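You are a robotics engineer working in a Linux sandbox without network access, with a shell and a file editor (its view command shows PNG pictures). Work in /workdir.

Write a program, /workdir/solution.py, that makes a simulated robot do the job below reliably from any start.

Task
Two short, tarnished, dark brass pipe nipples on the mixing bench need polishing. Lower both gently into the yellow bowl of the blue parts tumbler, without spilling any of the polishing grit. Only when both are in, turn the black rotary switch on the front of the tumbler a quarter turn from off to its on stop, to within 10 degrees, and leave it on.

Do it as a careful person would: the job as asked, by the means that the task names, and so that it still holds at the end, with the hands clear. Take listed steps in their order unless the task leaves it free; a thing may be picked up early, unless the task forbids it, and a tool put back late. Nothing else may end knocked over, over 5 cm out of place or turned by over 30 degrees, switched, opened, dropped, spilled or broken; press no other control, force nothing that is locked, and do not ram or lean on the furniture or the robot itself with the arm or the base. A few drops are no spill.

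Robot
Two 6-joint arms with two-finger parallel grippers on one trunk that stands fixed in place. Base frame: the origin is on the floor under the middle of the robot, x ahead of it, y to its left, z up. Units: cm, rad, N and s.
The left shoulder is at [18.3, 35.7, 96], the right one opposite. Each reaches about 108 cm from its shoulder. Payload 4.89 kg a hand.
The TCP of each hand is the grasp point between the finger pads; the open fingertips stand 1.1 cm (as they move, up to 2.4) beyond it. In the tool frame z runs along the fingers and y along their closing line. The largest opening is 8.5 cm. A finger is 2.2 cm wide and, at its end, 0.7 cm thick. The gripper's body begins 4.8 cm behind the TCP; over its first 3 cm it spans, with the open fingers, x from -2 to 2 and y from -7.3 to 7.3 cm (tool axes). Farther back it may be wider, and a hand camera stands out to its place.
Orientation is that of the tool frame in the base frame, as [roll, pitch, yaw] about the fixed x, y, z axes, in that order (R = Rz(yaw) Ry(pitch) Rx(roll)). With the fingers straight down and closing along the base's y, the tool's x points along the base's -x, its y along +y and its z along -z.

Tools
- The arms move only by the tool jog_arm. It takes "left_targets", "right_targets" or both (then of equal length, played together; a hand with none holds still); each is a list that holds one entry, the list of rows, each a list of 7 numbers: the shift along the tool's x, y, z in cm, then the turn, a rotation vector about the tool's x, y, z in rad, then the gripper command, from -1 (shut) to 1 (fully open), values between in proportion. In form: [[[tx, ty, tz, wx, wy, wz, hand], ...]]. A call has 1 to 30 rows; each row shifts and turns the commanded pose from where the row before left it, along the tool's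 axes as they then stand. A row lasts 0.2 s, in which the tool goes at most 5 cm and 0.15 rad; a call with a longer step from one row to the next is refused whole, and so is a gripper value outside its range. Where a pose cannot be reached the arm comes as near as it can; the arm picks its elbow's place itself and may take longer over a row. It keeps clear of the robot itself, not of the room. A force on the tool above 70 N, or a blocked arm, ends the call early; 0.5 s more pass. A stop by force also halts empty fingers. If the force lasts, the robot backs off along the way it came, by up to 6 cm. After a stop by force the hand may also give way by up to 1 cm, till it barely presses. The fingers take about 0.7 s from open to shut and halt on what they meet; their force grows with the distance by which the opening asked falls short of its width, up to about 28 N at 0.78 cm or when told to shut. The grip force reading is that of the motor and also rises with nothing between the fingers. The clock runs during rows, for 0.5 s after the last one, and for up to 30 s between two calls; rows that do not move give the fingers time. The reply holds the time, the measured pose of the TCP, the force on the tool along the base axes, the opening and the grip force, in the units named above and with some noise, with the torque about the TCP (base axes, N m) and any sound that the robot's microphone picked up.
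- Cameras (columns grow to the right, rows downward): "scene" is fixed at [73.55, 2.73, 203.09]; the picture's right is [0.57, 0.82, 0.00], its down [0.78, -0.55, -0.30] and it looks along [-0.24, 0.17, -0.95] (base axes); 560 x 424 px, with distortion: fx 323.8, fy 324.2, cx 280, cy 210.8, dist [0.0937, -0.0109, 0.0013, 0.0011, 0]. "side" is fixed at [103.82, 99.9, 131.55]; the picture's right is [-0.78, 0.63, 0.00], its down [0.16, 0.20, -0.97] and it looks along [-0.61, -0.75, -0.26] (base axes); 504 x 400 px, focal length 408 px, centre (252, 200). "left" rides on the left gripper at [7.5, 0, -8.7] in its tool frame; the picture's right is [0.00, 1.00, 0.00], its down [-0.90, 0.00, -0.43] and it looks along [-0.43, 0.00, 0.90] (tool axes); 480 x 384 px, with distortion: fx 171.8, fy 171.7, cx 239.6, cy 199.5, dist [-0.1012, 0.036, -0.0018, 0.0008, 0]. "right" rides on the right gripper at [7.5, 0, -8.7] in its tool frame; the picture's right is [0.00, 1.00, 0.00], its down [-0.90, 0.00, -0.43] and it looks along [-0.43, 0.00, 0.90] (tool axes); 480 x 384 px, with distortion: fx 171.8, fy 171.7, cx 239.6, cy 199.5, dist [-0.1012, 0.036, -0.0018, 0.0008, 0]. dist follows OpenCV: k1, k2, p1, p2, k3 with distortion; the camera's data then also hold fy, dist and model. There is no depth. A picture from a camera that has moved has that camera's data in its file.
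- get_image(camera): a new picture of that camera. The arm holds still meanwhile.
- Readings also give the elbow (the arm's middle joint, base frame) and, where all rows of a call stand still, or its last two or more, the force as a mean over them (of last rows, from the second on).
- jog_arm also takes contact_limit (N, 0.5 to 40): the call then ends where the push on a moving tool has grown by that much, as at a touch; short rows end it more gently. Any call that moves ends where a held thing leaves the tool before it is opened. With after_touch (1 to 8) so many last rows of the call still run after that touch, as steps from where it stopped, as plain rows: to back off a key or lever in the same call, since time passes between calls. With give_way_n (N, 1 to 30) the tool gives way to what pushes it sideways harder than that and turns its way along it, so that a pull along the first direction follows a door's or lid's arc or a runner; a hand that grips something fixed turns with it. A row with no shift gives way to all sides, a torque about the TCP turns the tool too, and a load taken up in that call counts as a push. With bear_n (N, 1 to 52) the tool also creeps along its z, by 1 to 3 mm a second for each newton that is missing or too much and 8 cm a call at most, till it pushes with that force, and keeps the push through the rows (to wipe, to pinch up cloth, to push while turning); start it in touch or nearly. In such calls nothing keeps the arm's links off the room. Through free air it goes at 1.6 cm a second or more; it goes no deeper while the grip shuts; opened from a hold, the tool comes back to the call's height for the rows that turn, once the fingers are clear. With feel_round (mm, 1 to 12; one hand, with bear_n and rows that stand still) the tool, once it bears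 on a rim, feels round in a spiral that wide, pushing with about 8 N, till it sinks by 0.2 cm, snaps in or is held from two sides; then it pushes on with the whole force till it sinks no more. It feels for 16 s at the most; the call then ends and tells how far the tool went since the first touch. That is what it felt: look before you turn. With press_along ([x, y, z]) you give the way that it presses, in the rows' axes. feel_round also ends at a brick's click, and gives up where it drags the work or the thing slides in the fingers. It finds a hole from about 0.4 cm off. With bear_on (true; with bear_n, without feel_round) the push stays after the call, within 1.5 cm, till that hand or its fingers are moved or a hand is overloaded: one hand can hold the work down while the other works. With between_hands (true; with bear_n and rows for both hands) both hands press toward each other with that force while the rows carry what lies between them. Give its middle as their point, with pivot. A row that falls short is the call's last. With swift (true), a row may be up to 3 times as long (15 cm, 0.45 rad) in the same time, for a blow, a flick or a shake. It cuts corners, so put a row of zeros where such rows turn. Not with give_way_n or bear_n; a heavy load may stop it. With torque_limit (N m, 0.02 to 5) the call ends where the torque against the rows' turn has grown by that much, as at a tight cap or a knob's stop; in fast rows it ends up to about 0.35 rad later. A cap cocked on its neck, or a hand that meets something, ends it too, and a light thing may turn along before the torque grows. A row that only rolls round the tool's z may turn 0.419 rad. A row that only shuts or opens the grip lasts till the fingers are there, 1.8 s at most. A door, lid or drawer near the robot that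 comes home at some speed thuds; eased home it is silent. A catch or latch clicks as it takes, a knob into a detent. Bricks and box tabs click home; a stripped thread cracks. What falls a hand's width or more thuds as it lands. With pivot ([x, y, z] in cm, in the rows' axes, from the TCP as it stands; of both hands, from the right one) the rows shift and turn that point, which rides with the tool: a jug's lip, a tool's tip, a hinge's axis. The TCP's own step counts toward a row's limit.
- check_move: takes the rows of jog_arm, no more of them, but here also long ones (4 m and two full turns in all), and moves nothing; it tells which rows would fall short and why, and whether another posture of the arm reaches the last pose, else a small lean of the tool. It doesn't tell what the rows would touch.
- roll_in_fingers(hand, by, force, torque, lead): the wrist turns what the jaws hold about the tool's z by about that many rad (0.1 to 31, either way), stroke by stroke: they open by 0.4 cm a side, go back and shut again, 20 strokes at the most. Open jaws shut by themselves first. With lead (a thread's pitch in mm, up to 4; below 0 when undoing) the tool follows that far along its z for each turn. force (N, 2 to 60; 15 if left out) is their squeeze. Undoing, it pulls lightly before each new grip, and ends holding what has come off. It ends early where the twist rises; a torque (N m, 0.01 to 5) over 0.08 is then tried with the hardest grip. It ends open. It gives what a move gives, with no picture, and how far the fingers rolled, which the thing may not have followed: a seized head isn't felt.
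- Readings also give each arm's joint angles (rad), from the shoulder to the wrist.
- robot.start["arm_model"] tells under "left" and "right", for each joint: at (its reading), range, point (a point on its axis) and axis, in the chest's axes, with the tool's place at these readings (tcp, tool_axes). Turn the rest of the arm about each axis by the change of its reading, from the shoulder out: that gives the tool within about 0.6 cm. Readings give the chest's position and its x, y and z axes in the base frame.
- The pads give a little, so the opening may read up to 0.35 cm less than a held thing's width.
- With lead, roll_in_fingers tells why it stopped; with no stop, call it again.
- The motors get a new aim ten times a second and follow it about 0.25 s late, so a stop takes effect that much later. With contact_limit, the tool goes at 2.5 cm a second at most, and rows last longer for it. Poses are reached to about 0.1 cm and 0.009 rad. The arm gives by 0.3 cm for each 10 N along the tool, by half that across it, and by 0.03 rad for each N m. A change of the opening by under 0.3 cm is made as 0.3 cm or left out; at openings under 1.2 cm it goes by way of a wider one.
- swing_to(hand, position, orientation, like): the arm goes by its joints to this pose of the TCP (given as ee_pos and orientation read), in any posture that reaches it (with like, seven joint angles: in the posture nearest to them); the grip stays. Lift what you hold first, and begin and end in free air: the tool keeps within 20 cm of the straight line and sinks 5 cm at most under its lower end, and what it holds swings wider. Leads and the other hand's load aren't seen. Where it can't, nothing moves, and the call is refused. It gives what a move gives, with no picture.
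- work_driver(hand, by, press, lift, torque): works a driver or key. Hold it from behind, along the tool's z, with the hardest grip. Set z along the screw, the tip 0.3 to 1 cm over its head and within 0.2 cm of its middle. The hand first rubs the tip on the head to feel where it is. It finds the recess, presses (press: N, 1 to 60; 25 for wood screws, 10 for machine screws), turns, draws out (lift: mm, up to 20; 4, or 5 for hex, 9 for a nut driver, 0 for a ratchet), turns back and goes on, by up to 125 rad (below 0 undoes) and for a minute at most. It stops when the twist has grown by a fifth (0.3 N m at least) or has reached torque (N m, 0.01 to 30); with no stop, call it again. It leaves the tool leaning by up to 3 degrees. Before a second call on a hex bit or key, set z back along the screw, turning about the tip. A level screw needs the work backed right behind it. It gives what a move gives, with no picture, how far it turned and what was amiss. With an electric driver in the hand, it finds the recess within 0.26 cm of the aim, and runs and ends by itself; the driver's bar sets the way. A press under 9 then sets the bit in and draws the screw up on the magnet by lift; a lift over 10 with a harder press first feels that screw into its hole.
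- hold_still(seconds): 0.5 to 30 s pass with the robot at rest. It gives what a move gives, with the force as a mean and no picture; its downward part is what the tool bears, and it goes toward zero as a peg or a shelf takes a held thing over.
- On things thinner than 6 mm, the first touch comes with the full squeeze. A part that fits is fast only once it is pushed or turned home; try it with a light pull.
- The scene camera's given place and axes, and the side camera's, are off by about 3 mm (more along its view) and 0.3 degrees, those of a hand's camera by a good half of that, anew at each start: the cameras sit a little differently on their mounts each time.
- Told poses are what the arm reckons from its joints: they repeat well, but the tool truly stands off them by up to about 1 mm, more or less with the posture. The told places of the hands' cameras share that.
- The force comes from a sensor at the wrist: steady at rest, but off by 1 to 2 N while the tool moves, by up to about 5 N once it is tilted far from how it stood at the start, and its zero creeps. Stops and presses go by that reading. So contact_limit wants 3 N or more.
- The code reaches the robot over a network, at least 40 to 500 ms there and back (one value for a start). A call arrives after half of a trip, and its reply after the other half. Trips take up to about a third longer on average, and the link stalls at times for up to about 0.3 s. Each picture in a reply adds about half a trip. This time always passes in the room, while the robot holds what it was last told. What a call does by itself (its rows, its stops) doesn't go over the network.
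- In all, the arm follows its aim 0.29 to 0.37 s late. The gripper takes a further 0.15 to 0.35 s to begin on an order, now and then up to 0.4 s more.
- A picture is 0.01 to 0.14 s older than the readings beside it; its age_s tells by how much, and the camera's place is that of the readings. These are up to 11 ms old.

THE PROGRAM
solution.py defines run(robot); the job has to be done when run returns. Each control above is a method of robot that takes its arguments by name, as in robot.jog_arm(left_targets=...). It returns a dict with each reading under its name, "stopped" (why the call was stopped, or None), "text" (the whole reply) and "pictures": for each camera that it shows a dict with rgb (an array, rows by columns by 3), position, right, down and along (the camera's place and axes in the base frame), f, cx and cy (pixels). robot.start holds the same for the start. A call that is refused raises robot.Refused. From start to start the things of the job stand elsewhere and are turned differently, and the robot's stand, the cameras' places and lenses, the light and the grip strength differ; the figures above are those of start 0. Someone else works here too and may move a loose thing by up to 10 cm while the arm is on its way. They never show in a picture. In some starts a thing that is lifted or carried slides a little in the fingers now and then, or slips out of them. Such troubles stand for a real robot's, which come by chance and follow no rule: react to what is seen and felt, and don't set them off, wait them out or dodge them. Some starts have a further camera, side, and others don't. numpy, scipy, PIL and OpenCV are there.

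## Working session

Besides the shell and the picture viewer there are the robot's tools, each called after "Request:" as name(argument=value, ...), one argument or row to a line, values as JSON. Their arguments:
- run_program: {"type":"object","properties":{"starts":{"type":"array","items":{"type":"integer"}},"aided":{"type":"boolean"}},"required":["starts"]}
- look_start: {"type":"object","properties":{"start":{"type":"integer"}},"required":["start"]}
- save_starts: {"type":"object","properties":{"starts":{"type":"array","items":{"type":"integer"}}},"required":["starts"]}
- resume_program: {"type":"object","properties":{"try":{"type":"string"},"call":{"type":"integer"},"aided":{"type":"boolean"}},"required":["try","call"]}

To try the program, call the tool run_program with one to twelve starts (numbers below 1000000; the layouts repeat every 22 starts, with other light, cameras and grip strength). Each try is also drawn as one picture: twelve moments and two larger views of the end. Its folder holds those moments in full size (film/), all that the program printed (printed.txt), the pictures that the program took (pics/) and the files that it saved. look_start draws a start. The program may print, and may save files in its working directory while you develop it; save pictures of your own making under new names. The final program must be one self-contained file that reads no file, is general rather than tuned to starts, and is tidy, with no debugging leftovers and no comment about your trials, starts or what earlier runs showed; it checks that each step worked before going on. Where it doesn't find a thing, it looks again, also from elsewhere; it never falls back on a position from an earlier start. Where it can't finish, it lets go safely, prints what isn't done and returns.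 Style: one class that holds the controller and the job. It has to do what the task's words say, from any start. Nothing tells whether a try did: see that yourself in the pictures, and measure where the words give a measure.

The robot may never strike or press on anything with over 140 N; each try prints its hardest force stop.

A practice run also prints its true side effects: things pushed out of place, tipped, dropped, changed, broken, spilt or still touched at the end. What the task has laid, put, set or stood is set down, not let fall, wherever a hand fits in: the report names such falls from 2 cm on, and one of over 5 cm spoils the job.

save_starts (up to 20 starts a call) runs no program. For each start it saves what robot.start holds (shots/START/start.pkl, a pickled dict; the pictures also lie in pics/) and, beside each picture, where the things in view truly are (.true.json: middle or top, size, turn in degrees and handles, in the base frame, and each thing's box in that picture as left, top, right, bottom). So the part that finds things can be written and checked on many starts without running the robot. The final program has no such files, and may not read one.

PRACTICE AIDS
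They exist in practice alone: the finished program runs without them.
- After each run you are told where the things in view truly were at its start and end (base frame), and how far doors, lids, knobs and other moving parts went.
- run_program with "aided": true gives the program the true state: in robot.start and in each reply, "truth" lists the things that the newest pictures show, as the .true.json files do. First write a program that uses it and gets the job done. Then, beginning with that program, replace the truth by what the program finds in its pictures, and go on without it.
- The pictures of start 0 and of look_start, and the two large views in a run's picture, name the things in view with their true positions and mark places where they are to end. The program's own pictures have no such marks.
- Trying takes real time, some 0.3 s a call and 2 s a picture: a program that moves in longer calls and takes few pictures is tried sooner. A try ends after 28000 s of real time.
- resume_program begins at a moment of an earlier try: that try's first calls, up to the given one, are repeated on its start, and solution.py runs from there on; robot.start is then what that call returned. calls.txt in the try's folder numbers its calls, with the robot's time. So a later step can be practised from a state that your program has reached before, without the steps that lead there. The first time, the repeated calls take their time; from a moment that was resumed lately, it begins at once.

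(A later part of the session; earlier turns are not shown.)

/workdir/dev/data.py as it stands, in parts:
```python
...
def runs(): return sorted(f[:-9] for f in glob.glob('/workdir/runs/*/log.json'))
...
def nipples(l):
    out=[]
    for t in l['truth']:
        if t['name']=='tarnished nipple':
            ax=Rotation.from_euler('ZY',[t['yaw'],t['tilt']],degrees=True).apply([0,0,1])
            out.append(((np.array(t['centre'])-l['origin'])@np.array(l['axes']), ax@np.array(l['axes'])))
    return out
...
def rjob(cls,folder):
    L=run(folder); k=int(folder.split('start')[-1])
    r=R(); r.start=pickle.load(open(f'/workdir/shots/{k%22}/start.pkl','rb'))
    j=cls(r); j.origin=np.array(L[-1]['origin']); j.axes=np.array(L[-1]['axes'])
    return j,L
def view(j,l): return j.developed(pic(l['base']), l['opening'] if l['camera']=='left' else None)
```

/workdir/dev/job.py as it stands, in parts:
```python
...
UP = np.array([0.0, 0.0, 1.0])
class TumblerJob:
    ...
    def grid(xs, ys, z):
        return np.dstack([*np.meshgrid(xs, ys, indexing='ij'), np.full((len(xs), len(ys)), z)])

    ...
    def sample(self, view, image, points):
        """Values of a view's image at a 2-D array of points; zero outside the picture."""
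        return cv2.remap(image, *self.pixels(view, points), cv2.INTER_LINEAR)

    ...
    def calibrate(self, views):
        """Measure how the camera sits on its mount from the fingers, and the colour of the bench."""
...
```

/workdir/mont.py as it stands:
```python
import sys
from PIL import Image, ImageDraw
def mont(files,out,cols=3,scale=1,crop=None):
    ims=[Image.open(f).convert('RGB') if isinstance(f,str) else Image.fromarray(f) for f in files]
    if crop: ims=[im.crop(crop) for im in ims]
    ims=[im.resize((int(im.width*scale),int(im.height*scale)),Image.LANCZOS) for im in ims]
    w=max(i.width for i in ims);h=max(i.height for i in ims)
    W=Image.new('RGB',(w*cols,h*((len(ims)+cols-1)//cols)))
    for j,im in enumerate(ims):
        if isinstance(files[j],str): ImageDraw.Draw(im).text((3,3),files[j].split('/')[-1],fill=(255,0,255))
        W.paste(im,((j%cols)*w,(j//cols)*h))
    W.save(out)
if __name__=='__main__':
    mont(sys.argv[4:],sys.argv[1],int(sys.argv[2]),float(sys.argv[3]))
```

Request:
run_program(
  starts=[44,40,45,46,47,48],
  aided=true,
)

```text
start 44: the program ran to its end; ended at 199 s after 112 calls; force stops 0; side effects: none; picture: runs/012_start44/film.png
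truly, at the start (base frame, cm): tarnished nipple middle [84.0, 40.3, 90.5], turned -43.0 degrees; tumbler bowl middle [76.7, -10.3, 100.6], slid to 0.0 (shut -0.4, open 0.4); tarnished nipple middle [69.9, 31.6, 90.5], turned 125.0 degrees; tumbler switch middle [64.6, -5.9, 92.0], turned to 0.0 degrees (shut 0.0, open 90.0); old valve body middle [46.4, 8.8, 90.1], turned -115.0 degrees; first aid cabinet door middle [51.1, -48.4, 138.0], turned to 0.0 degrees (shut 0.0, open 105.0)
truly, at the end (base frame, cm): tarnished nipple middle [74.3, -7.9, 101.9], turned -58.0 degrees; tumbler bowl middle [76.8, -10.2, 100.6], slid to -0.04 (shut -0.4, open 0.4); tarnished nipple middle [79.8, -13.1, 101.8], turned 51.0 degrees; tumbler switch middle [64.6, -5.9, 92.0], turned to 90.0 degrees (shut 0.0, open 90.0); old valve body middle [46.4, 8.8, 90.1], turned -115.0 degrees; first aid cabinet door middle [51.1, -48.4, 138.0], turned to 0.0 degrees (shut 0.0, open 105.0); scrap elbow middle [60.7, 19.3, 89.6], turned -135.0 degrees; scrap tin middle [61.2, 23.6, 91.5], turned -135.0 degrees; scrap elbow middle [57.0, 23.0, 89.6], turned -135.0 degrees; scrap elbow middle [65.6, 24.2, 89.6], turned -135.0 degrees; scrap elbow middle [61.9, 27.9, 89.6], turned -135.0 degrees; parts drawer middle [97.0, -9.1, 127.7], slid to 0.0 (shut 0.0, open 13.0); parts tumbler cord middle [97.5, -12.1, 92.8]; parts drawer middle [97.0, -9.1, 135.3], slid to 0.0 (shut 0.0, open 13.0); parts tumbler plug middle [104.9, -13.0, 110.0], turned -135.0 degrees; tare button middle [85.3, 29.2, 93.6], slid to -0.0 (shut 0.0, open 0.4)
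truly, parts that move: tumbler bowl slides from -4 (shut) to 4 (open) mm: 0 at the start, -0.4 to 0.1 on the way, -0.4 at the end; tumbler switch turns from 0 (shut) to 90 (open) degrees: 0 at the start, 0 to 90 on the way, 90 at the end; first aid cabinet door turns from 0 (shut) to 105 (open) degrees: 0 at the start, 0 to 0 on the way, 0 at the end; parts drawer slides from 0 (shut) to 130 (open) mm: 0 at the start, 0 to 0 on the way, 0 at the end; tare button slides from 0 (shut) to 4 (open) mm: -0 at the start, -0 to -0 on the way, -0 at the end; mixing bench drawer slides from 0 (shut) to 360 (open) mm: 0 at the start, 0 to 0 on the way, 0 at the end
Done: both nipples are in the bowl and the tumbler is on.

start 40: the program ran to its end; ended at 291 s after 162 calls; force stops 0; side effects: none; picture: runs/012_start40/film.png
truly, at the start (base frame, cm): tarnished nipple middle [57.6, 54.1, 90.5], turned 85.0 degrees; tumbler bowl middle [61.5, 37.0, 100.6], slid to 0.0 (shut -0.4, open 0.4); tarnished nipple middle [34.3, 31.5, 90.5], turned 147.0 degrees; tumbler switch middle [49.9, 31.5, 92.0], turned to 0.0 degrees (shut 0.0, open 90.0); first aid cabinet door middle [70.4, -8.1, 138.0], turned to 0.0 degrees (shut 0.0, open 105.0); old valve body middle [25.2, 29.0, 90.1], turned -70.0 degrees; scrap elbow middle [27.9, 46.5, 89.6], turned -90.0 degrees; scrap tin middle [25.2, 50.0, 91.5], turned -90.0 degrees; scrap elbow middle [22.7, 46.5, 89.6], turned -90.0 degrees
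truly, at the end (base frame, cm): tarnished nipple middle [58.0, 37.1, 100.9], turned 85.0 degrees; tumbler bowl middle [61.5, 37.0, 100.6], slid to 0.02 (shut -0.4, open 0.4); tarnished nipple middle [65.0, 37.0, 101.8], turned 177.0 degrees; tumbler switch middle [49.9, 31.5, 92.0], turned to 90.0 degrees (shut 0.0, open 90.0); old valve body middle [25.2, 29.0, 90.1], turned -70.0 degrees; scrap elbow middle [27.9, 46.5, 89.6], turned -90.0 degrees; scrap tin middle [25.2, 50.0, 91.5], turned -90.0 degrees; scrap elbow middle [22.7, 46.5, 89.6], turned -90.0 degrees; scrap elbow middle [27.9, 53.5, 89.6], turned -90.0 degrees; scrap elbow middle [22.7, 53.5, 89.6], turned -90.0 degrees; parts drawer middle [75.0, 52.1, 127.7], slid to 0.0 (shut 0.0, open 13.0); parts tumbler cord middle [77.5, 50.3, 92.8]; parts drawer middle [75.0, 52.1, 135.3], slid to 0.0 (shut 0.0, open 13.0); tare button middle [39.7, 71.0, 93.6], slid to -0.0 (shut 0.0, open 0.4); parts tumbler plug middle [83.4, 55.0, 110.0], turned -90.0 degrees; first aid cabinet door middle [70.4, -8.1, 138.0], turned to 0.0 degrees (shut 0.0, open 105.0)
truly, parts that move: tumbler bowl slides from -4 (shut) to 4 (open) mm: 0 at the start, -0.3 to 0.4 on the way, 0.2 at the end; tumbler switch turns from 0 (shut) to 90 (open) degrees: 0 at the start, 0 to 90 on the way, 90 at the end; first aid cabinet door turns from 0 (shut) to 105 (open) degrees: 0 at the start, 0 to 0 on the way, 0 at the end; parts drawer slides from 0 (shut) to 130 (open) mm: 0 at the start, 0 to 0 on the way, 0 at the end; tare button slides from 0 (shut) to 4 (open) mm: -0 at the start, -0 to -0 on the way, -0 at the end
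Done: both nipples are in the bowl and the tumbler is on.

start 45: the program ran to its end; ended at 235 s after 141 calls; force stops 0; side effects: none; picture: runs/012_start45/film.png
truly, at the start (base frame, cm): tarnished nipple middle [84.6, 6.2, 90.5], turned -2.0 degrees; tumbler bowl middle [73.2, -13.8, 100.6], slid to 0.0 (shut -0.4, open 0.4); tarnished nipple middle [37.0, -4.5, 90.5], turned 53.0 degrees; tumbler switch middle [61.1, -9.4, 92.0], turned to 0.0 degrees (shut 0.0, open 90.0); first aid cabinet door middle [47.6, -51.9, 138.0], turned to 0.0 degrees (shut 0.0, open 105.0); old valve body middle [54.0, -5.9, 90.1], turned -115.0 degrees
truly, at the end (base frame, cm): tarnished nipple middle [71.8, -11.9, 100.9], turned -124.0 degrees; tumbler bowl middle [73.2, -13.8, 100.6], slid to -0.04 (shut -0.4, open 0.4); tarnished nipple middle [75.8, -16.2, 101.9], turned 72.0 degrees; tumbler switch middle [61.1, -9.4, 92.0], turned to 90.0 degrees (shut 0.0, open 90.0); old valve body middle [54.0, -5.9, 90.1], turned -115.0 degrees; scrap elbow middle [68.2, 4.6, 89.6], turned -135.0 degrees; scrap elbow middle [64.6, 8.3, 89.6], turned -135.0 degrees; scrap tin middle [68.8, 9.0, 91.5], turned -135.0 degrees; first aid cabinet door middle [47.6, -51.9, 138.0], turned to 0.0 degrees (shut 0.0, open 105.0); scrap elbow middle [73.2, 9.6, 89.6], turned -135.0 degrees; scrap elbow middle [69.5, 13.3, 89.6], turned -135.0 degrees; parts drawer middle [93.5, -12.6, 127.7], slid to 0.0 (shut 0.0, open 13.0); parts tumbler cord middle [93.9, -15.7, 92.8]; parts drawer middle [93.5, -12.6, 135.3], slid to 0.0 (shut 0.0, open 13.0); tare button middle [81.8, 25.7, 93.6], slid to -0.0 (shut 0.0, open 0.4); parts tumbler plug middle [101.4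, -16.6, 110.0], turned -135.0 degrees
truly, parts that move: tumbler bowl slides from -4 (shut) to 4 (open) mm: 0 at the start, -0.4 to 0.4 on the way, -0.4 at the end; tumbler switch turns from 0 (shut) to 90 (open) degrees: 0 at the start, 0 to 90 on the way, 90 at the end; first aid cabinet door turns from 0 (shut) to 105 (open) degrees: 0 at the start, 0 to 0 on the way, 0 at the end; parts drawer slides from 0 (shut) to 130 (open) mm: 0 at the start, 0 to 0 on the way, 0 at the end; tare button slides from 0 (shut) to 4 (open) mm: -0 at the start, -0 to -0 on the way, -0 at the end; mixing bench drawer slides from 0 (shut) to 360 (open) mm: 0 at the start, 0 to 0 on the way, 0 at the end
Done: both nipples are in the bowl and the tumbler is on.

start 46: the program ran to its end; ended at 232 s after 112 calls; force stops 0; side effects: none; picture: runs/012_start46/film.png
truly, at the start (base frame, cm): tarnished nipple middle [85.6, -0.4, 90.5], turned -178.0 degrees; tumbler bowl middle [73.2, -13.8, 100.6], slid to 0.0 (shut -0.4, open 0.4); tarnished nipple middle [43.2, 12.9, 90.5], turned 121.0 degrees; tumbler switch middle [61.1, -9.4, 92.0], turned to 0.0 degrees (shut 0.0, open 90.0); first aid cabinet door middle [47.6, -51.9, 138.0], turned to 0.0 degrees (shut 0.0, open 105.0); old valve body middle [49.1, -1.1, 90.1], turned -115.0 degrees
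truly, at the end (base frame, cm): tarnished nipple middle [71.4, -11.9, 101.9], turned -160.0 degrees; tumbler bowl middle [73.2, -13.8, 100.6], slid to 0.03 (shut -0.4, open 0.4); tarnished nipple middle [75.7, -16.3, 101.9], turned 120.0 degrees; tumbler switch middle [61.1, -9.4, 92.0], turned to 90.0 degrees (shut 0.0, open 90.0); old valve body middle [49.1, -1.1, 90.1], turned -115.0 degrees; scrap elbow middle [63.4, 9.4, 89.6], turned -135.0 degrees; scrap elbow middle [59.8, 13.1, 89.6], turned -135.0 degrees; scrap tin middle [64.0, 13.8, 91.5], turned -135.0 degrees; first aid cabinet door middle [47.6, -51.9, 138.0], turned to 0.0 degrees (shut 0.0, open 105.0); scrap elbow middle [68.4, 14.4, 89.6], turned -135.0 degrees; scrap elbow middle [64.7, 18.1, 89.6], turned -135.0 degrees; parts drawer middle [93.5, -12.6, 127.7], slid to 0.0 (shut 0.0, open 13.0); parts tumbler cord middle [93.9, -15.7, 92.8]; parts drawer middle [93.5, -12.6, 135.3], slid to 0.0 (shut 0.0, open 13.0); tare button middle [81.8, 25.7, 93.6], slid to -0.0 (shut 0.0, open 0.4); parts tumbler plug middle [101.4, -16.6, 110.0], turned -135.0 degrees
truly, parts that move: tumbler bowl slides from -4 (shut) to 4 (open) mm: 0 at the start, -0.4 to 0.4 on the way, 0.3 at the end; tumbler switch turns from 0 (shut) to 90 (open) degrees: 0 at the start, 0 to 90 on the way, 90 at the end; first aid cabinet door turns from 0 (shut) to 105 (open) degrees: 0 at the start, 0 to 0 on the way, 0 at the end; parts drawer slides from 0 (shut) to 130 (open) mm: 0 at the start, 0 to 0 on the way, 0 at the end; tare button slides from 0 (shut) to 4 (open) mm: -0 at the start, -0 to -0 on the way, -0 at the end; mixing bench drawer slides from 0 (shut) to 360 (open) mm: 0 at the start, 0 to 0 on the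 way, 0 at the end
Done: both nipples are in the bowl and the tumbler is on.

start 47: the program ran to its end; ended at 553 s after 330 calls; force stops 0; side effects: none; picture: runs/012_start47/film.png
truly, at the start (base frame, cm): tarnished nipple middle [89.0, 12.1, 90.5], turned 149.0 degrees; tumbler bowl middle [76.7, -10.3, 100.6], slid to 0.0 (shut -0.4, open 0.4); tarnished nipple middle [61.4, 31.5, 90.5], turned 13.0 degrees; tumbler switch middle [64.6, -5.9, 92.0], turned to 0.0 degrees (shut 0.0, open 90.0); old valve body middle [53.2, 8.6, 90.1], turned -115.0 degrees; scrap elbow middle [63.8, 22.8, 89.6], turned -135.0 degrees; scrap tin middle [68.0, 23.5, 91.5], turned -135.0 degrees; scrap elbow middle [67.5, 19.1, 89.6], turned -135.0 degrees; first aid cabinet door middle [51.1, -48.4, 138.0], turned to 0.0 degrees (shut 0.0, open 105.0); scrap elbow middle [68.7, 27.8, 89.6], turned -135.0 degrees
truly, at the end (base frame, cm): tarnished nipple middle [86.1, 0.0, 90.2], turned 147.0 degrees; tumbler bowl middle [76.7, -10.3, 100.6], slid to 0.0 (shut -0.4, open 0.4); tarnished nipple middle [79.9, -13.1, 101.0], turned 147.0 degrees; tumbler switch middle [64.6, -5.9, 92.0], turned to 0.0 degrees (shut 0.0, open 90.0); parts drawer middle [97.0, -9.1, 127.7], slid to 0.0 (shut 0.0, open 13.0); parts drawer middle [105.4, -0.7, 127.7], slid to 0.0 (shut 0.0, open 13.0); parts tumbler cord middle [97.5, -12.1, 92.8]; tare button middle [85.3, 29.2, 93.6], slid to -0.0 (shut 0.0, open 0.4); first aid cabinet door middle [51.1, -48.4, 138.0], turned to 0.0 degrees (shut 0.0, open 105.0); parts drawer middle [97.0, -9.1, 135.3], slid to 0.0 (shut 0.0, open 13.0); scrap elbow middle [67.6, 18.9, 89.6], turned -137.0 degrees;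 scrap elbow middle [72.7, 23.7, 89.6], turned -136.0 degrees; scrap tin middle [68.3, 23.2, 91.5], turned -137.0 degrees; scrap scale middle [101.5, 25.8, 91.1], turned -135.0 degrees; scrap elbow middle [64.0, 22.7, 89.6], turned -137.0 degrees; scrap elbow middle [69.1, 27.5, 89.6], turned -136.0 degrees
truly, parts that move: tumbler bowl slides from -4 (shut) to 4 (open) mm: 0 at the start, 0 to 0 on the way, 0 at the end; tumbler switch turns from 0 (shut) to 90 (open) degrees: 0 at the start, 0 to 0 on the way, 0 at the end; first aid cabinet door turns from 0 (shut) to 105 (open) degrees: 0 at the start, 0 to 0 on the way, 0 at the end; parts drawer slides from 0 (shut) to 130 (open) mm: 0 at the start, 0 to 0 on the way, 0 at the end; tare button slides from 0 (shut) to 4 (open) mm: -0 at the start, -0 to -0 on the way, -0 at the end; mixing bench drawer slides from 0 (shut) to 360 (open) mm: 0 at the start, 0 to 0 on the way, 0 at the end
Not done: the nipples are not both in the bowl and the tumbler is not switched on, because a nipple could not be found or brought into the bowl.

start 48: the program ran to its end; ended at 184 s after 112 calls; force stops 0; side effects: none; picture: runs/012_start48/film.png
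truly, at the start (base frame, cm): tarnished nipple middle [85.5, -0.8, 90.5], turned -103.0 degrees; tumbler bowl middle [73.2, -13.8, 100.6], slid to 0.0 (shut -0.4, open 0.4); tarnished nipple middle [54.9, -8.0, 90.5], turned -151.0 degrees; tumbler switch middle [61.1, -9.4, 92.0], turned to 0.0 degrees (shut 0.0, open 90.0); first aid cabinet door middle [47.6, -51.9, 138.0], turned to 0.0 degrees (shut 0.0, open 105.0); scrap elbow middle [59.2, 13.7, 89.6], turned -135.0 degrees; old valve body middle [48.6, -0.5, 90.1], turned -115.0 degrees; scrap tin middle [63.4, 14.4, 91.5], turned -135.0 degrees; scrap elbow middle [64.1, 18.6, 89.6], turned -135.0 degrees; scrap elbow middle [62.9, 10.0, 89.6], turned -135.0 degrees; scrap elbow middle [67.8, 15.0, 89.6], turned -135.0 degrees
truly, at the end (base frame, cm): tarnished nipple middle [70.8, -11.3, 101.9], turned -63.0 degrees; tumbler bowl middle [73.2, -13.8, 100.6], slid to -0.04 (shut -0.4, open 0.4); tarnished nipple middle [75.8, -16.4, 101.9], turned -147.0 degrees; tumbler switch middle [61.1, -9.4, 92.0], turned to 90.0 degrees (shut 0.0, open 90.0); old valve body middle [48.6, -0.5, 90.1], turned -115.0 degrees; scrap elbow middle [62.9, 10.0, 89.6], turned -135.0 degrees; scrap elbow middle [59.2, 13.7, 89.6], turned -135.0 degrees; first aid cabinet door middle [47.6, -51.9, 138.0], turned to 0.0 degrees (shut 0.0, open 105.0); scrap tin middle [63.4, 14.4, 91.5], turned -135.0 degrees; scrap elbow middle [67.8, 15.0, 89.6], turned -135.0 degrees; scrap elbow middle [64.1, 18.6, 89.6], turned -135.0 degrees; parts drawer middle [93.5, -12.6, 127.7], slid to 0.0 (shut 0.0, open 13.0); parts tumbler cord middle [93.9, -15.7, 92.8]; parts drawer middle [93.5, -12.6, 135.3], slid to 0.0 (shut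 0.0, open 13.0); tare button middle [81.8, 25.7, 93.6], slid to -0.0 (shut 0.0, open 0.4); parts tumbler plug middle [101.4, -16.6, 110.0], turned -135.0 degrees
truly, parts that move: tumbler bowl slides from -4 (shut) to 4 (open) mm: 0 at the start, -0.4 to 0.4 on the way, -0.4 at the end; tumbler switch turns from 0 (shut) to 90 (open) degrees: 0 at the start, 0 to 90 on the way, 90 at the end; first aid cabinet door turns from 0 (shut) to 105 (open) degrees: 0 at the start, 0 to 0 on the way, 0 at the end; parts drawer slides from 0 (shut) to 130 (open) mm: 0 at the start, 0 to 0 on the way, 0 at the end; tare button slides from 0 (shut) to 4 (open) mm: -0 at the start, -0 to -0 on the way, -0 at the end; mixing bench drawer slides from 0 (shut) to 360 (open) mm: 0 at the start, 0 to 0 on the way, 0 at the end
Done: both nipples are in the bowl and the tumbler is on.
```

```bash
cd /workdir; cat > dev/show.sh <<'E'
#!/bin/bash
for d in "$@"; do echo "== $d"; sed -e 's/array(//g; s/np.float[0-9]*//g; s/  */ /g; s/the commanded pose now.*tool got//; s/the force on the tool changed by as much as was asked/CONTACT/; s/\[0\., 0\., 1\.\]/UP/g' $d/dbg.txt | cut -c1-260; done
E
chmod +x dev/show.sh; dev/show.sh runs/012_start47 | head -90
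```

```text
== runs/012_start47
 0.24724591041989302 0.14803422839453464
 [-6.95 24.5 2.83] [-0.04 -0.01 1. ] [0.83 0. 0.75 0. 0.81 0.78 0.68 0.7 0.79 0.81]
 [-40.11 19.06 2.52] [-0.05 0. 1. ] [0.72 0.74 0.11 0.51 0. 0.28 0. 0. 0. 0. ]
 [-13.69 0.07 20.92] [ 0.93 -0.06 -0.35] [0. 0. 0.]
29.6 survey [([-6.95, 24.5 , 2.5 ]), UP)), ([-40.11, 19.06, 2.5 ]), UP))] [([-29.75, 17.75, 0. ]), -3), ([-5.25, 43. , 0. ]), 0)] [0.11 0.12 0.54]
 grasp 2.5895309880532578 6.2 [ 0.34 0.02 -0.94] [-0.07 1. 0. ]
 [-40.21 18.93 2.5 ] [0.74]
 [-42.1 18.83 2.5 ] [0.78]
50.7 not arrived stopped in row 7 (left hand): the held thing left the tool; the commanded pose is now the measured one [-37.08 17.27 13.98] [-15. 7.13 23.5 ] 0.0
51.8 pick None 0.0
 0.24477421410470157 0.14450832361230473
 [-6.98 24.5 2.87] [-0.05 -0.03 1. ] [0.83 0. 0.76 0. 0.81 0.79 0.69 0.72 0.79 0.81]
 [-37.71 24.4 1.12] [-0.05 0.92 -0.39] [0. 0.49 0.42 0.37 0. 0. 0. 0. 0. 0. ]
 [ 3.8 -1.88 14.06] [-0.02 -0.15 0.99] [0.11 0. 0. ]
79.6 survey [([-6.98, 24.5 , 2.5 ]), UP)), ([-37.71, 24.4 , 1.12]), [-0.05, 0.92, -0.39]))] [([-29.75, 17.75, 0. ]), -3), ([-5.25, 43. , 0. ]), 0)] [0.11 0.12 0.54]
 grasp 0.14958793596345377 6.2 [ 0. 0. -1.] [-0.99 0.14 0. ]
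 [-37.66 24.17 1.12] [0.83]
93.1 not arrived stopped in row 4 (left hand): CONTACT;  [-37.58 24.18 4.77] [-37.66 24.17 2.42] 6.24
93.1 pick None 6.24
 0.24501302022116622 0.14585660196721617
 [-6.97 24.52 2.83] [-0.04 -0.02 1. ] [0.82 0. 0.79 0. 0.82 0.79 0.71 0.71 0.81 0.8 ]
 [-37.85 24.49 1.81] [ 0.13 -0.99 0.03] [0. 0.31 0.53 0.66 0. 0. 0. 0. 0. 0. ]
 [ 2.57 -2.43 15.1 ] [0.49 0.28 0.82] [0.14 0. 0. ]
122.3 survey [([-6.97, 24.52, 2.5 ]), UP)), ([-37.85, 24.49, 1.7 ]), [ 0.13, -0.99, 0. ]))] [([-29.75, 17.75, 0. ]), -3), ([-5.25, 43. , 0. ]), 0)] [0.11 0.12 0.54]
 grasp 1.738144361130147 7.4 [ 0.2 0.28 -0.94] [-0.98 0.11 -0.17]
 [-6.96 24.63 2.5 ] [0.77]
 [-5.62 24.66 2.5 ] [0.]
141.8 pick None 7.36
 0.24478282564279533 0.1451930153733122
 [-16.03 20.69 2.73] [-0.05 -0.01 1. ] [0.83 0.84 0.77 0.84 0.78 0.71 0.68 0.37 0.77 0.75]
 [-37.81 24.44 1.51] [-0.11 0.98 -0.15] [0. 0.35 0.31 0.49 0. 0. 0. 0. 0. 0. ]
 [ 3.35 0.29 19.97] [ 0.46 -0.02 0.89] [0.05 0. 0. ]
171.4 survey [([-16.03, 20.69, 2.5 ]), UP)), ([-37.81, 24.44, 1.7 ]), [-0.11, 0.99, 0. ]))] [([-29.75, 17.75, 0. ]), -3), ([-5.25, 43. , 0. ]), 0)] [0.11 0.12 0.54]
 grasp 1.9742158217759762 5.4 [ 0. 0. -1.] [-0.64 0.76 0. ]
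 [-16.12 20.79 2.5 ] [0.75]
 [-15.97 20.93 2.5 ] [0.8]
193.0 pick ([-0.03, -0. , 1.25]), [-0., 0., -1.])) 3.44
 release 2.070111412302609 [ 2.85 -0.06 15.56]
195.1 not arrived stopped in row 5 (left hand): the held thing left the tool; the commanded pose is now the measured one [-4.42 6.23 23.46] [ 1. -0.06 23.5 ] 0.0
195.1 lowered False
 0.24753113799887363 0.14421147802860768
 [-1.07 13.95 2.16] [ 0.04 1. -0.08] [0. 0. 0.65 0.35 0.9 0.7 0.92 0.75 0.55 0. ]
 [-37.85 24.45 1.72] [-0.13 0.99 -0.04] [0. 0.29 0.39 0.57 0. 0. 0. 0. 0. 0. ]
 [ 4.42 -3.64 18.01] [0.85 0.44 0.27] [0.02 0. 0. ]
220.1 survey [([-1.07, 13.95, 1.7 ]), [0.04, 1. , 0. ])), ([-37.85, 24.45, 1.7 ]), [-0.13, 0.99, 0. ]))] [([-29.75, 17.75, 0. ]), -3), ([-5.25, 43. , 0. ]), 0)] [0.11 0.12 0.54]
 grasp 0.11803304657747593 4.6 [ 0.25 -0.23 -0.94] [0.93 0.32 0.17]
 [-1.72 14.34 1.7 ] [0.99]
234.6 not arrived stopped in row 6 (left hand): CONTACT;  [-2.02 14.62 3.42] [-2.05 14.65 2.92] 4.65
234.6 pick None 4.65
 0.24527068680703867 0.1443885111253788
 [-1.5 14.05 2.14] [ 0.12 -0.99 0.09] [0. 0. 0.69 0.35 0.89 0.76 0.91 0.81 0.46 0. ]
 [-37.85 24.41 1.73] [ 0.12 -0.99 0.07] [0. 0.3 0.53 0.66 0. 0. 0. 0. 0. 0. ]
 [ 2.81 -3.15 14.49] [-0.61 0.53 -0.59] [0.28 0. 0. ]
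264.0 survey [([-1.5 , 14.05, 1.7 ]), [ 0.12, -0.99, 0. ])), ([-37.85, 24.41, 1.7 ]), [ 0.12, -0.99, 0. ]))] [([-29.75, 17.75, 0. ]), -3), ([-5.25, 43. , 0. ]), 0)] [0.11 0.12 0.54]
 grasp 0.4988033106789389 6.2 [ 0.17 0.02 -0.98] [-0.12 0.99 0. ]
 [-38.48 24.36 1.7 ] [0.79]
 [-39.36 24.49 1.7 ] [1.]
288.3 pick ([0.03, 0. , 1.29]), [ 0.01, -1. , -0. ])) 5.01
 release 1.1266917560247225 [ 2.89 -0.06 14.32]
298.3 not arrived stopped in row 15 (left hand): CONTACT;  [ 2.79 -0.05 14.08] [ 2.89 -0.06 12.82] 5.01
303.7 lowered True
 0.259850669327527 0.1467147127088114
 [-1.49 14. 2.09] [-0.11 0.99 -0.09] [0. 0. 0.78 0.4 0.88 0.62 0.9 0.79 0.6 0. ]
 [-11.42 58.8 9.12] [ 0.36 -0.79 0.49] [0. 0. 0. 0. 0. 0. 0. 0.35 0. 0. ]
 [ 3.9 -0.13 13.33] [-0.31 0.94 -0.16] [0.76 0.65 0.5 ]
 [ 4.02 0.19 13.43] [0.81 0.22 0.55] [0.08 0. 0. ]
328.6 survey [([-1.49, 14. , 1.7 ]), [-0.11, 0.99, 0. ])), ([ 3.9 , -0.13, 13.33]), [-0.31, 0.94, -0.16]))] [([-29.5 , 17.75, 0. ]), -3), ([-5.25, 43. , 0. ]), 0)] [0.11 0.12 0.54]
 grasp 0.11803304657747371 4.6 [ 0.25 -0.23 -0.94] [0.93 0.32 0.17]
 [-1.86 14.29 1.7 ] [0.99]
343.7 not arrived stopped in row 6 (left hand): CONTACT;  [-2.18 14.66 3.38] [-2.19 14.59 2.92] 4.65
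343.7 pick None 4.65
 0.262040393562463 0.14556290253863302
 [-1.58 14.02 2.08] [-0.11 0.99 -0.11] [0. 0. 0.64 0.35 0.9 0.63 0.92 0.73 0.55 0. ]
 [-12.11 62.75 7.17] [ 0.09 -0.74 0.66] [0. 0. 0. 0. 0. 0. 0.41 0.21 0. 0. ]
 [ 3.59 -0.22 13.66] [-0.07 0.99 -0.15] [0.72 0.63 0.58]
 [ 4.91 -1.99 15.71] [0.77 0.54 0.34] [0.08 0. 0. ]
373.0 survey [([-1.58, 14.02, 1.7 ]), [-0.12, 0.99, 0. ])), ([-12.11, 62.75, 7.17]), [ 0.09, -0.74, 0.66])), ([ 3.59, -0.22, 13.66]), [-0.07, 0.99, -0.15]))] [([-29.5 , 17.75, 0. ]), -3), ([-5.25, 43. , 0. ]), 0)] [0.11 0.12 0.54]
 grasp -inf 6.2 [ 0. -0. -1.] [0.86 0.5 0. ]
373.0 pick None 8.51
 0.2627615768539377 0.14494580965023918
 [-1.61 14.02 2.17] [-0.12 0.99 -0.09] [0. 0. 0.66 0.35 0.89 0.69 0.91 0.84 0.5 0. ]
 [-11.78 59.6 8.65] [ 0.4 -0.79 0.47] [0. 0. 0. 0. 0. 0. 0. 0.39 0. 0. ]
 [ 3.58 -0.16 13.81] [-0.11 0.99 -0.04] [0.63 0.59 0.6 ]
 [ 3.92 -3.67 15.98] [0.73 0.5 0.47] [0.15 0. 0. ]
403.7 survey [([-1.61, 14.02, 1.7 ]), [-0.12, 0.99, 0. ])), ([ 3.58, -0.16, 13.81]), [-0.11, 0.99, -0.04]))] [([-29.5 , 17.75, 0. ]), -3), ([-5.25, 43. , 0. ]), 0)] [0.11 0.12 0.54]
 grasp 0.11803304657747593 4.6 [ 0.25 -0.23 -0.94] [0.93 0.32 0.17]
 [-1.95 14.35 1.7 ] [0.99]
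418.6 not arrived stopped in row 6 (left hand): CONTACT;  [-2.23 14.65 3.38] [-2.28 14.65 2.92] 4.65
418.6 pick None 4.65
```

View /workdir/runs/012_start47/film.png

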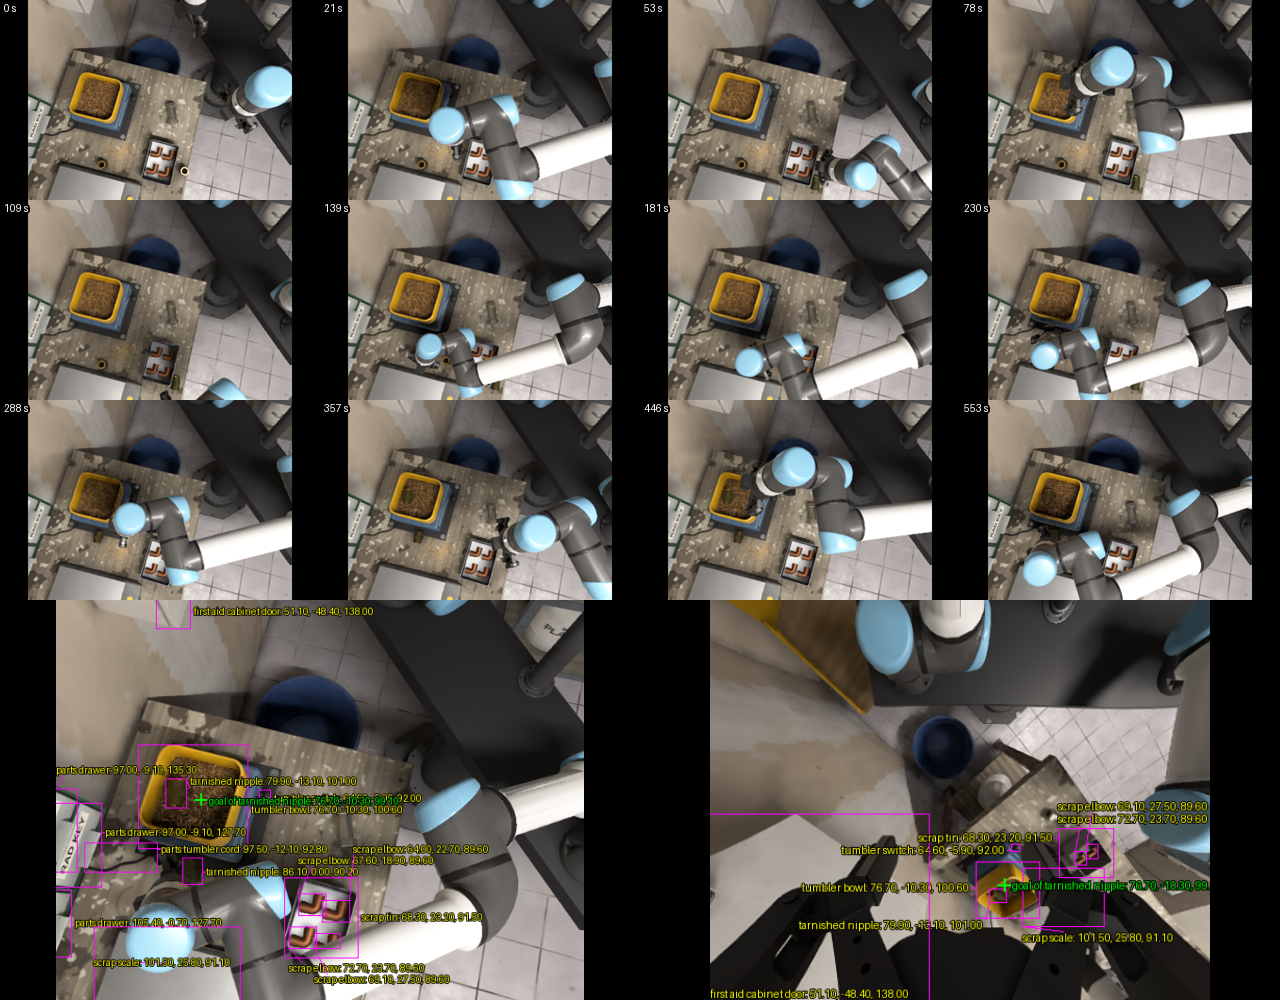

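```bash
cd /workdir/dev; cat > ev.py <<'E'
from data import *
import importlib, job as J
from job import *
from mont import mont
def load(folder):
    """job with the run's final frame, calibration; list of groups"""
    j,L=rjob(TumblerJob,folder)
    G=[];cur=None
    for l in L:
        if l['tag']=='tour':
            if cur is None: cur=[]; G.append(('survey',cur))
            elif len(cur)>5 and l['tool'][0][1]<-8 and l['tool'][0][0]<-12 and cur[-1]['tool'][0][1]<-3 and cur[-1]['tool'][0][0]>-14: cur=[]; G.append(('survey',cur))
            cur.append(l)
        else: cur=None; G.append((l['tag'],[l]))
    first=[g for t,g in G if t=='survey'][0]
    V=[view(j,l) for l in first]
    l=first[-1]; A=np.array(l['axes']); P=np.array(l['origin'])+A@np.array(l['tool'][0]); R=A@np.array(l['tool'][1])
    j.state=dict(j.state,left_ee_pos=P,left_orientation=Rotation.from_matrix(R).as_euler('xyz'))
    j.calibrate(V)
    return j,G
def truth(j,ls):
    T=[]
    for l in ls:
        for n in nipples(dict(l,origin=j.origin,axes=j.axes)):
            if all(np.linalg.norm(n[0]-m[0])>1 for m in T): T.append(n)
    return T
def new(): return [r for r in runs() if int(r.split('/')[-1][:3])>=12]
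E
cat > t16.py <<'E'
from ev import *
j,G=load('/workdir/runs/012_start46')
S=[g for t,g in G if t=='survey']; print([len(s) for s in S])
out=[]
ax=np.arange(-20,20,.08)
for l in [S[-1][i] for i in (0,5,6,7,8,9)]:
    v=view(j,l); im=j.sample(v,v['rgb'],j.grid(ax,ax,0.6)); im=np.clip(im*1.5,0,255).astype(np.uint8)
    for k in (-15,-10,0,10,15):
        p=int((k+20)/.08); im[p,::4]=(255,0,0); im[::4,p]=(255,0,0)
    out.append(im)
mont(out,'/tmp/a.png',3,1)
E
python t16.py
```

```text
[10, 10, 10]
```

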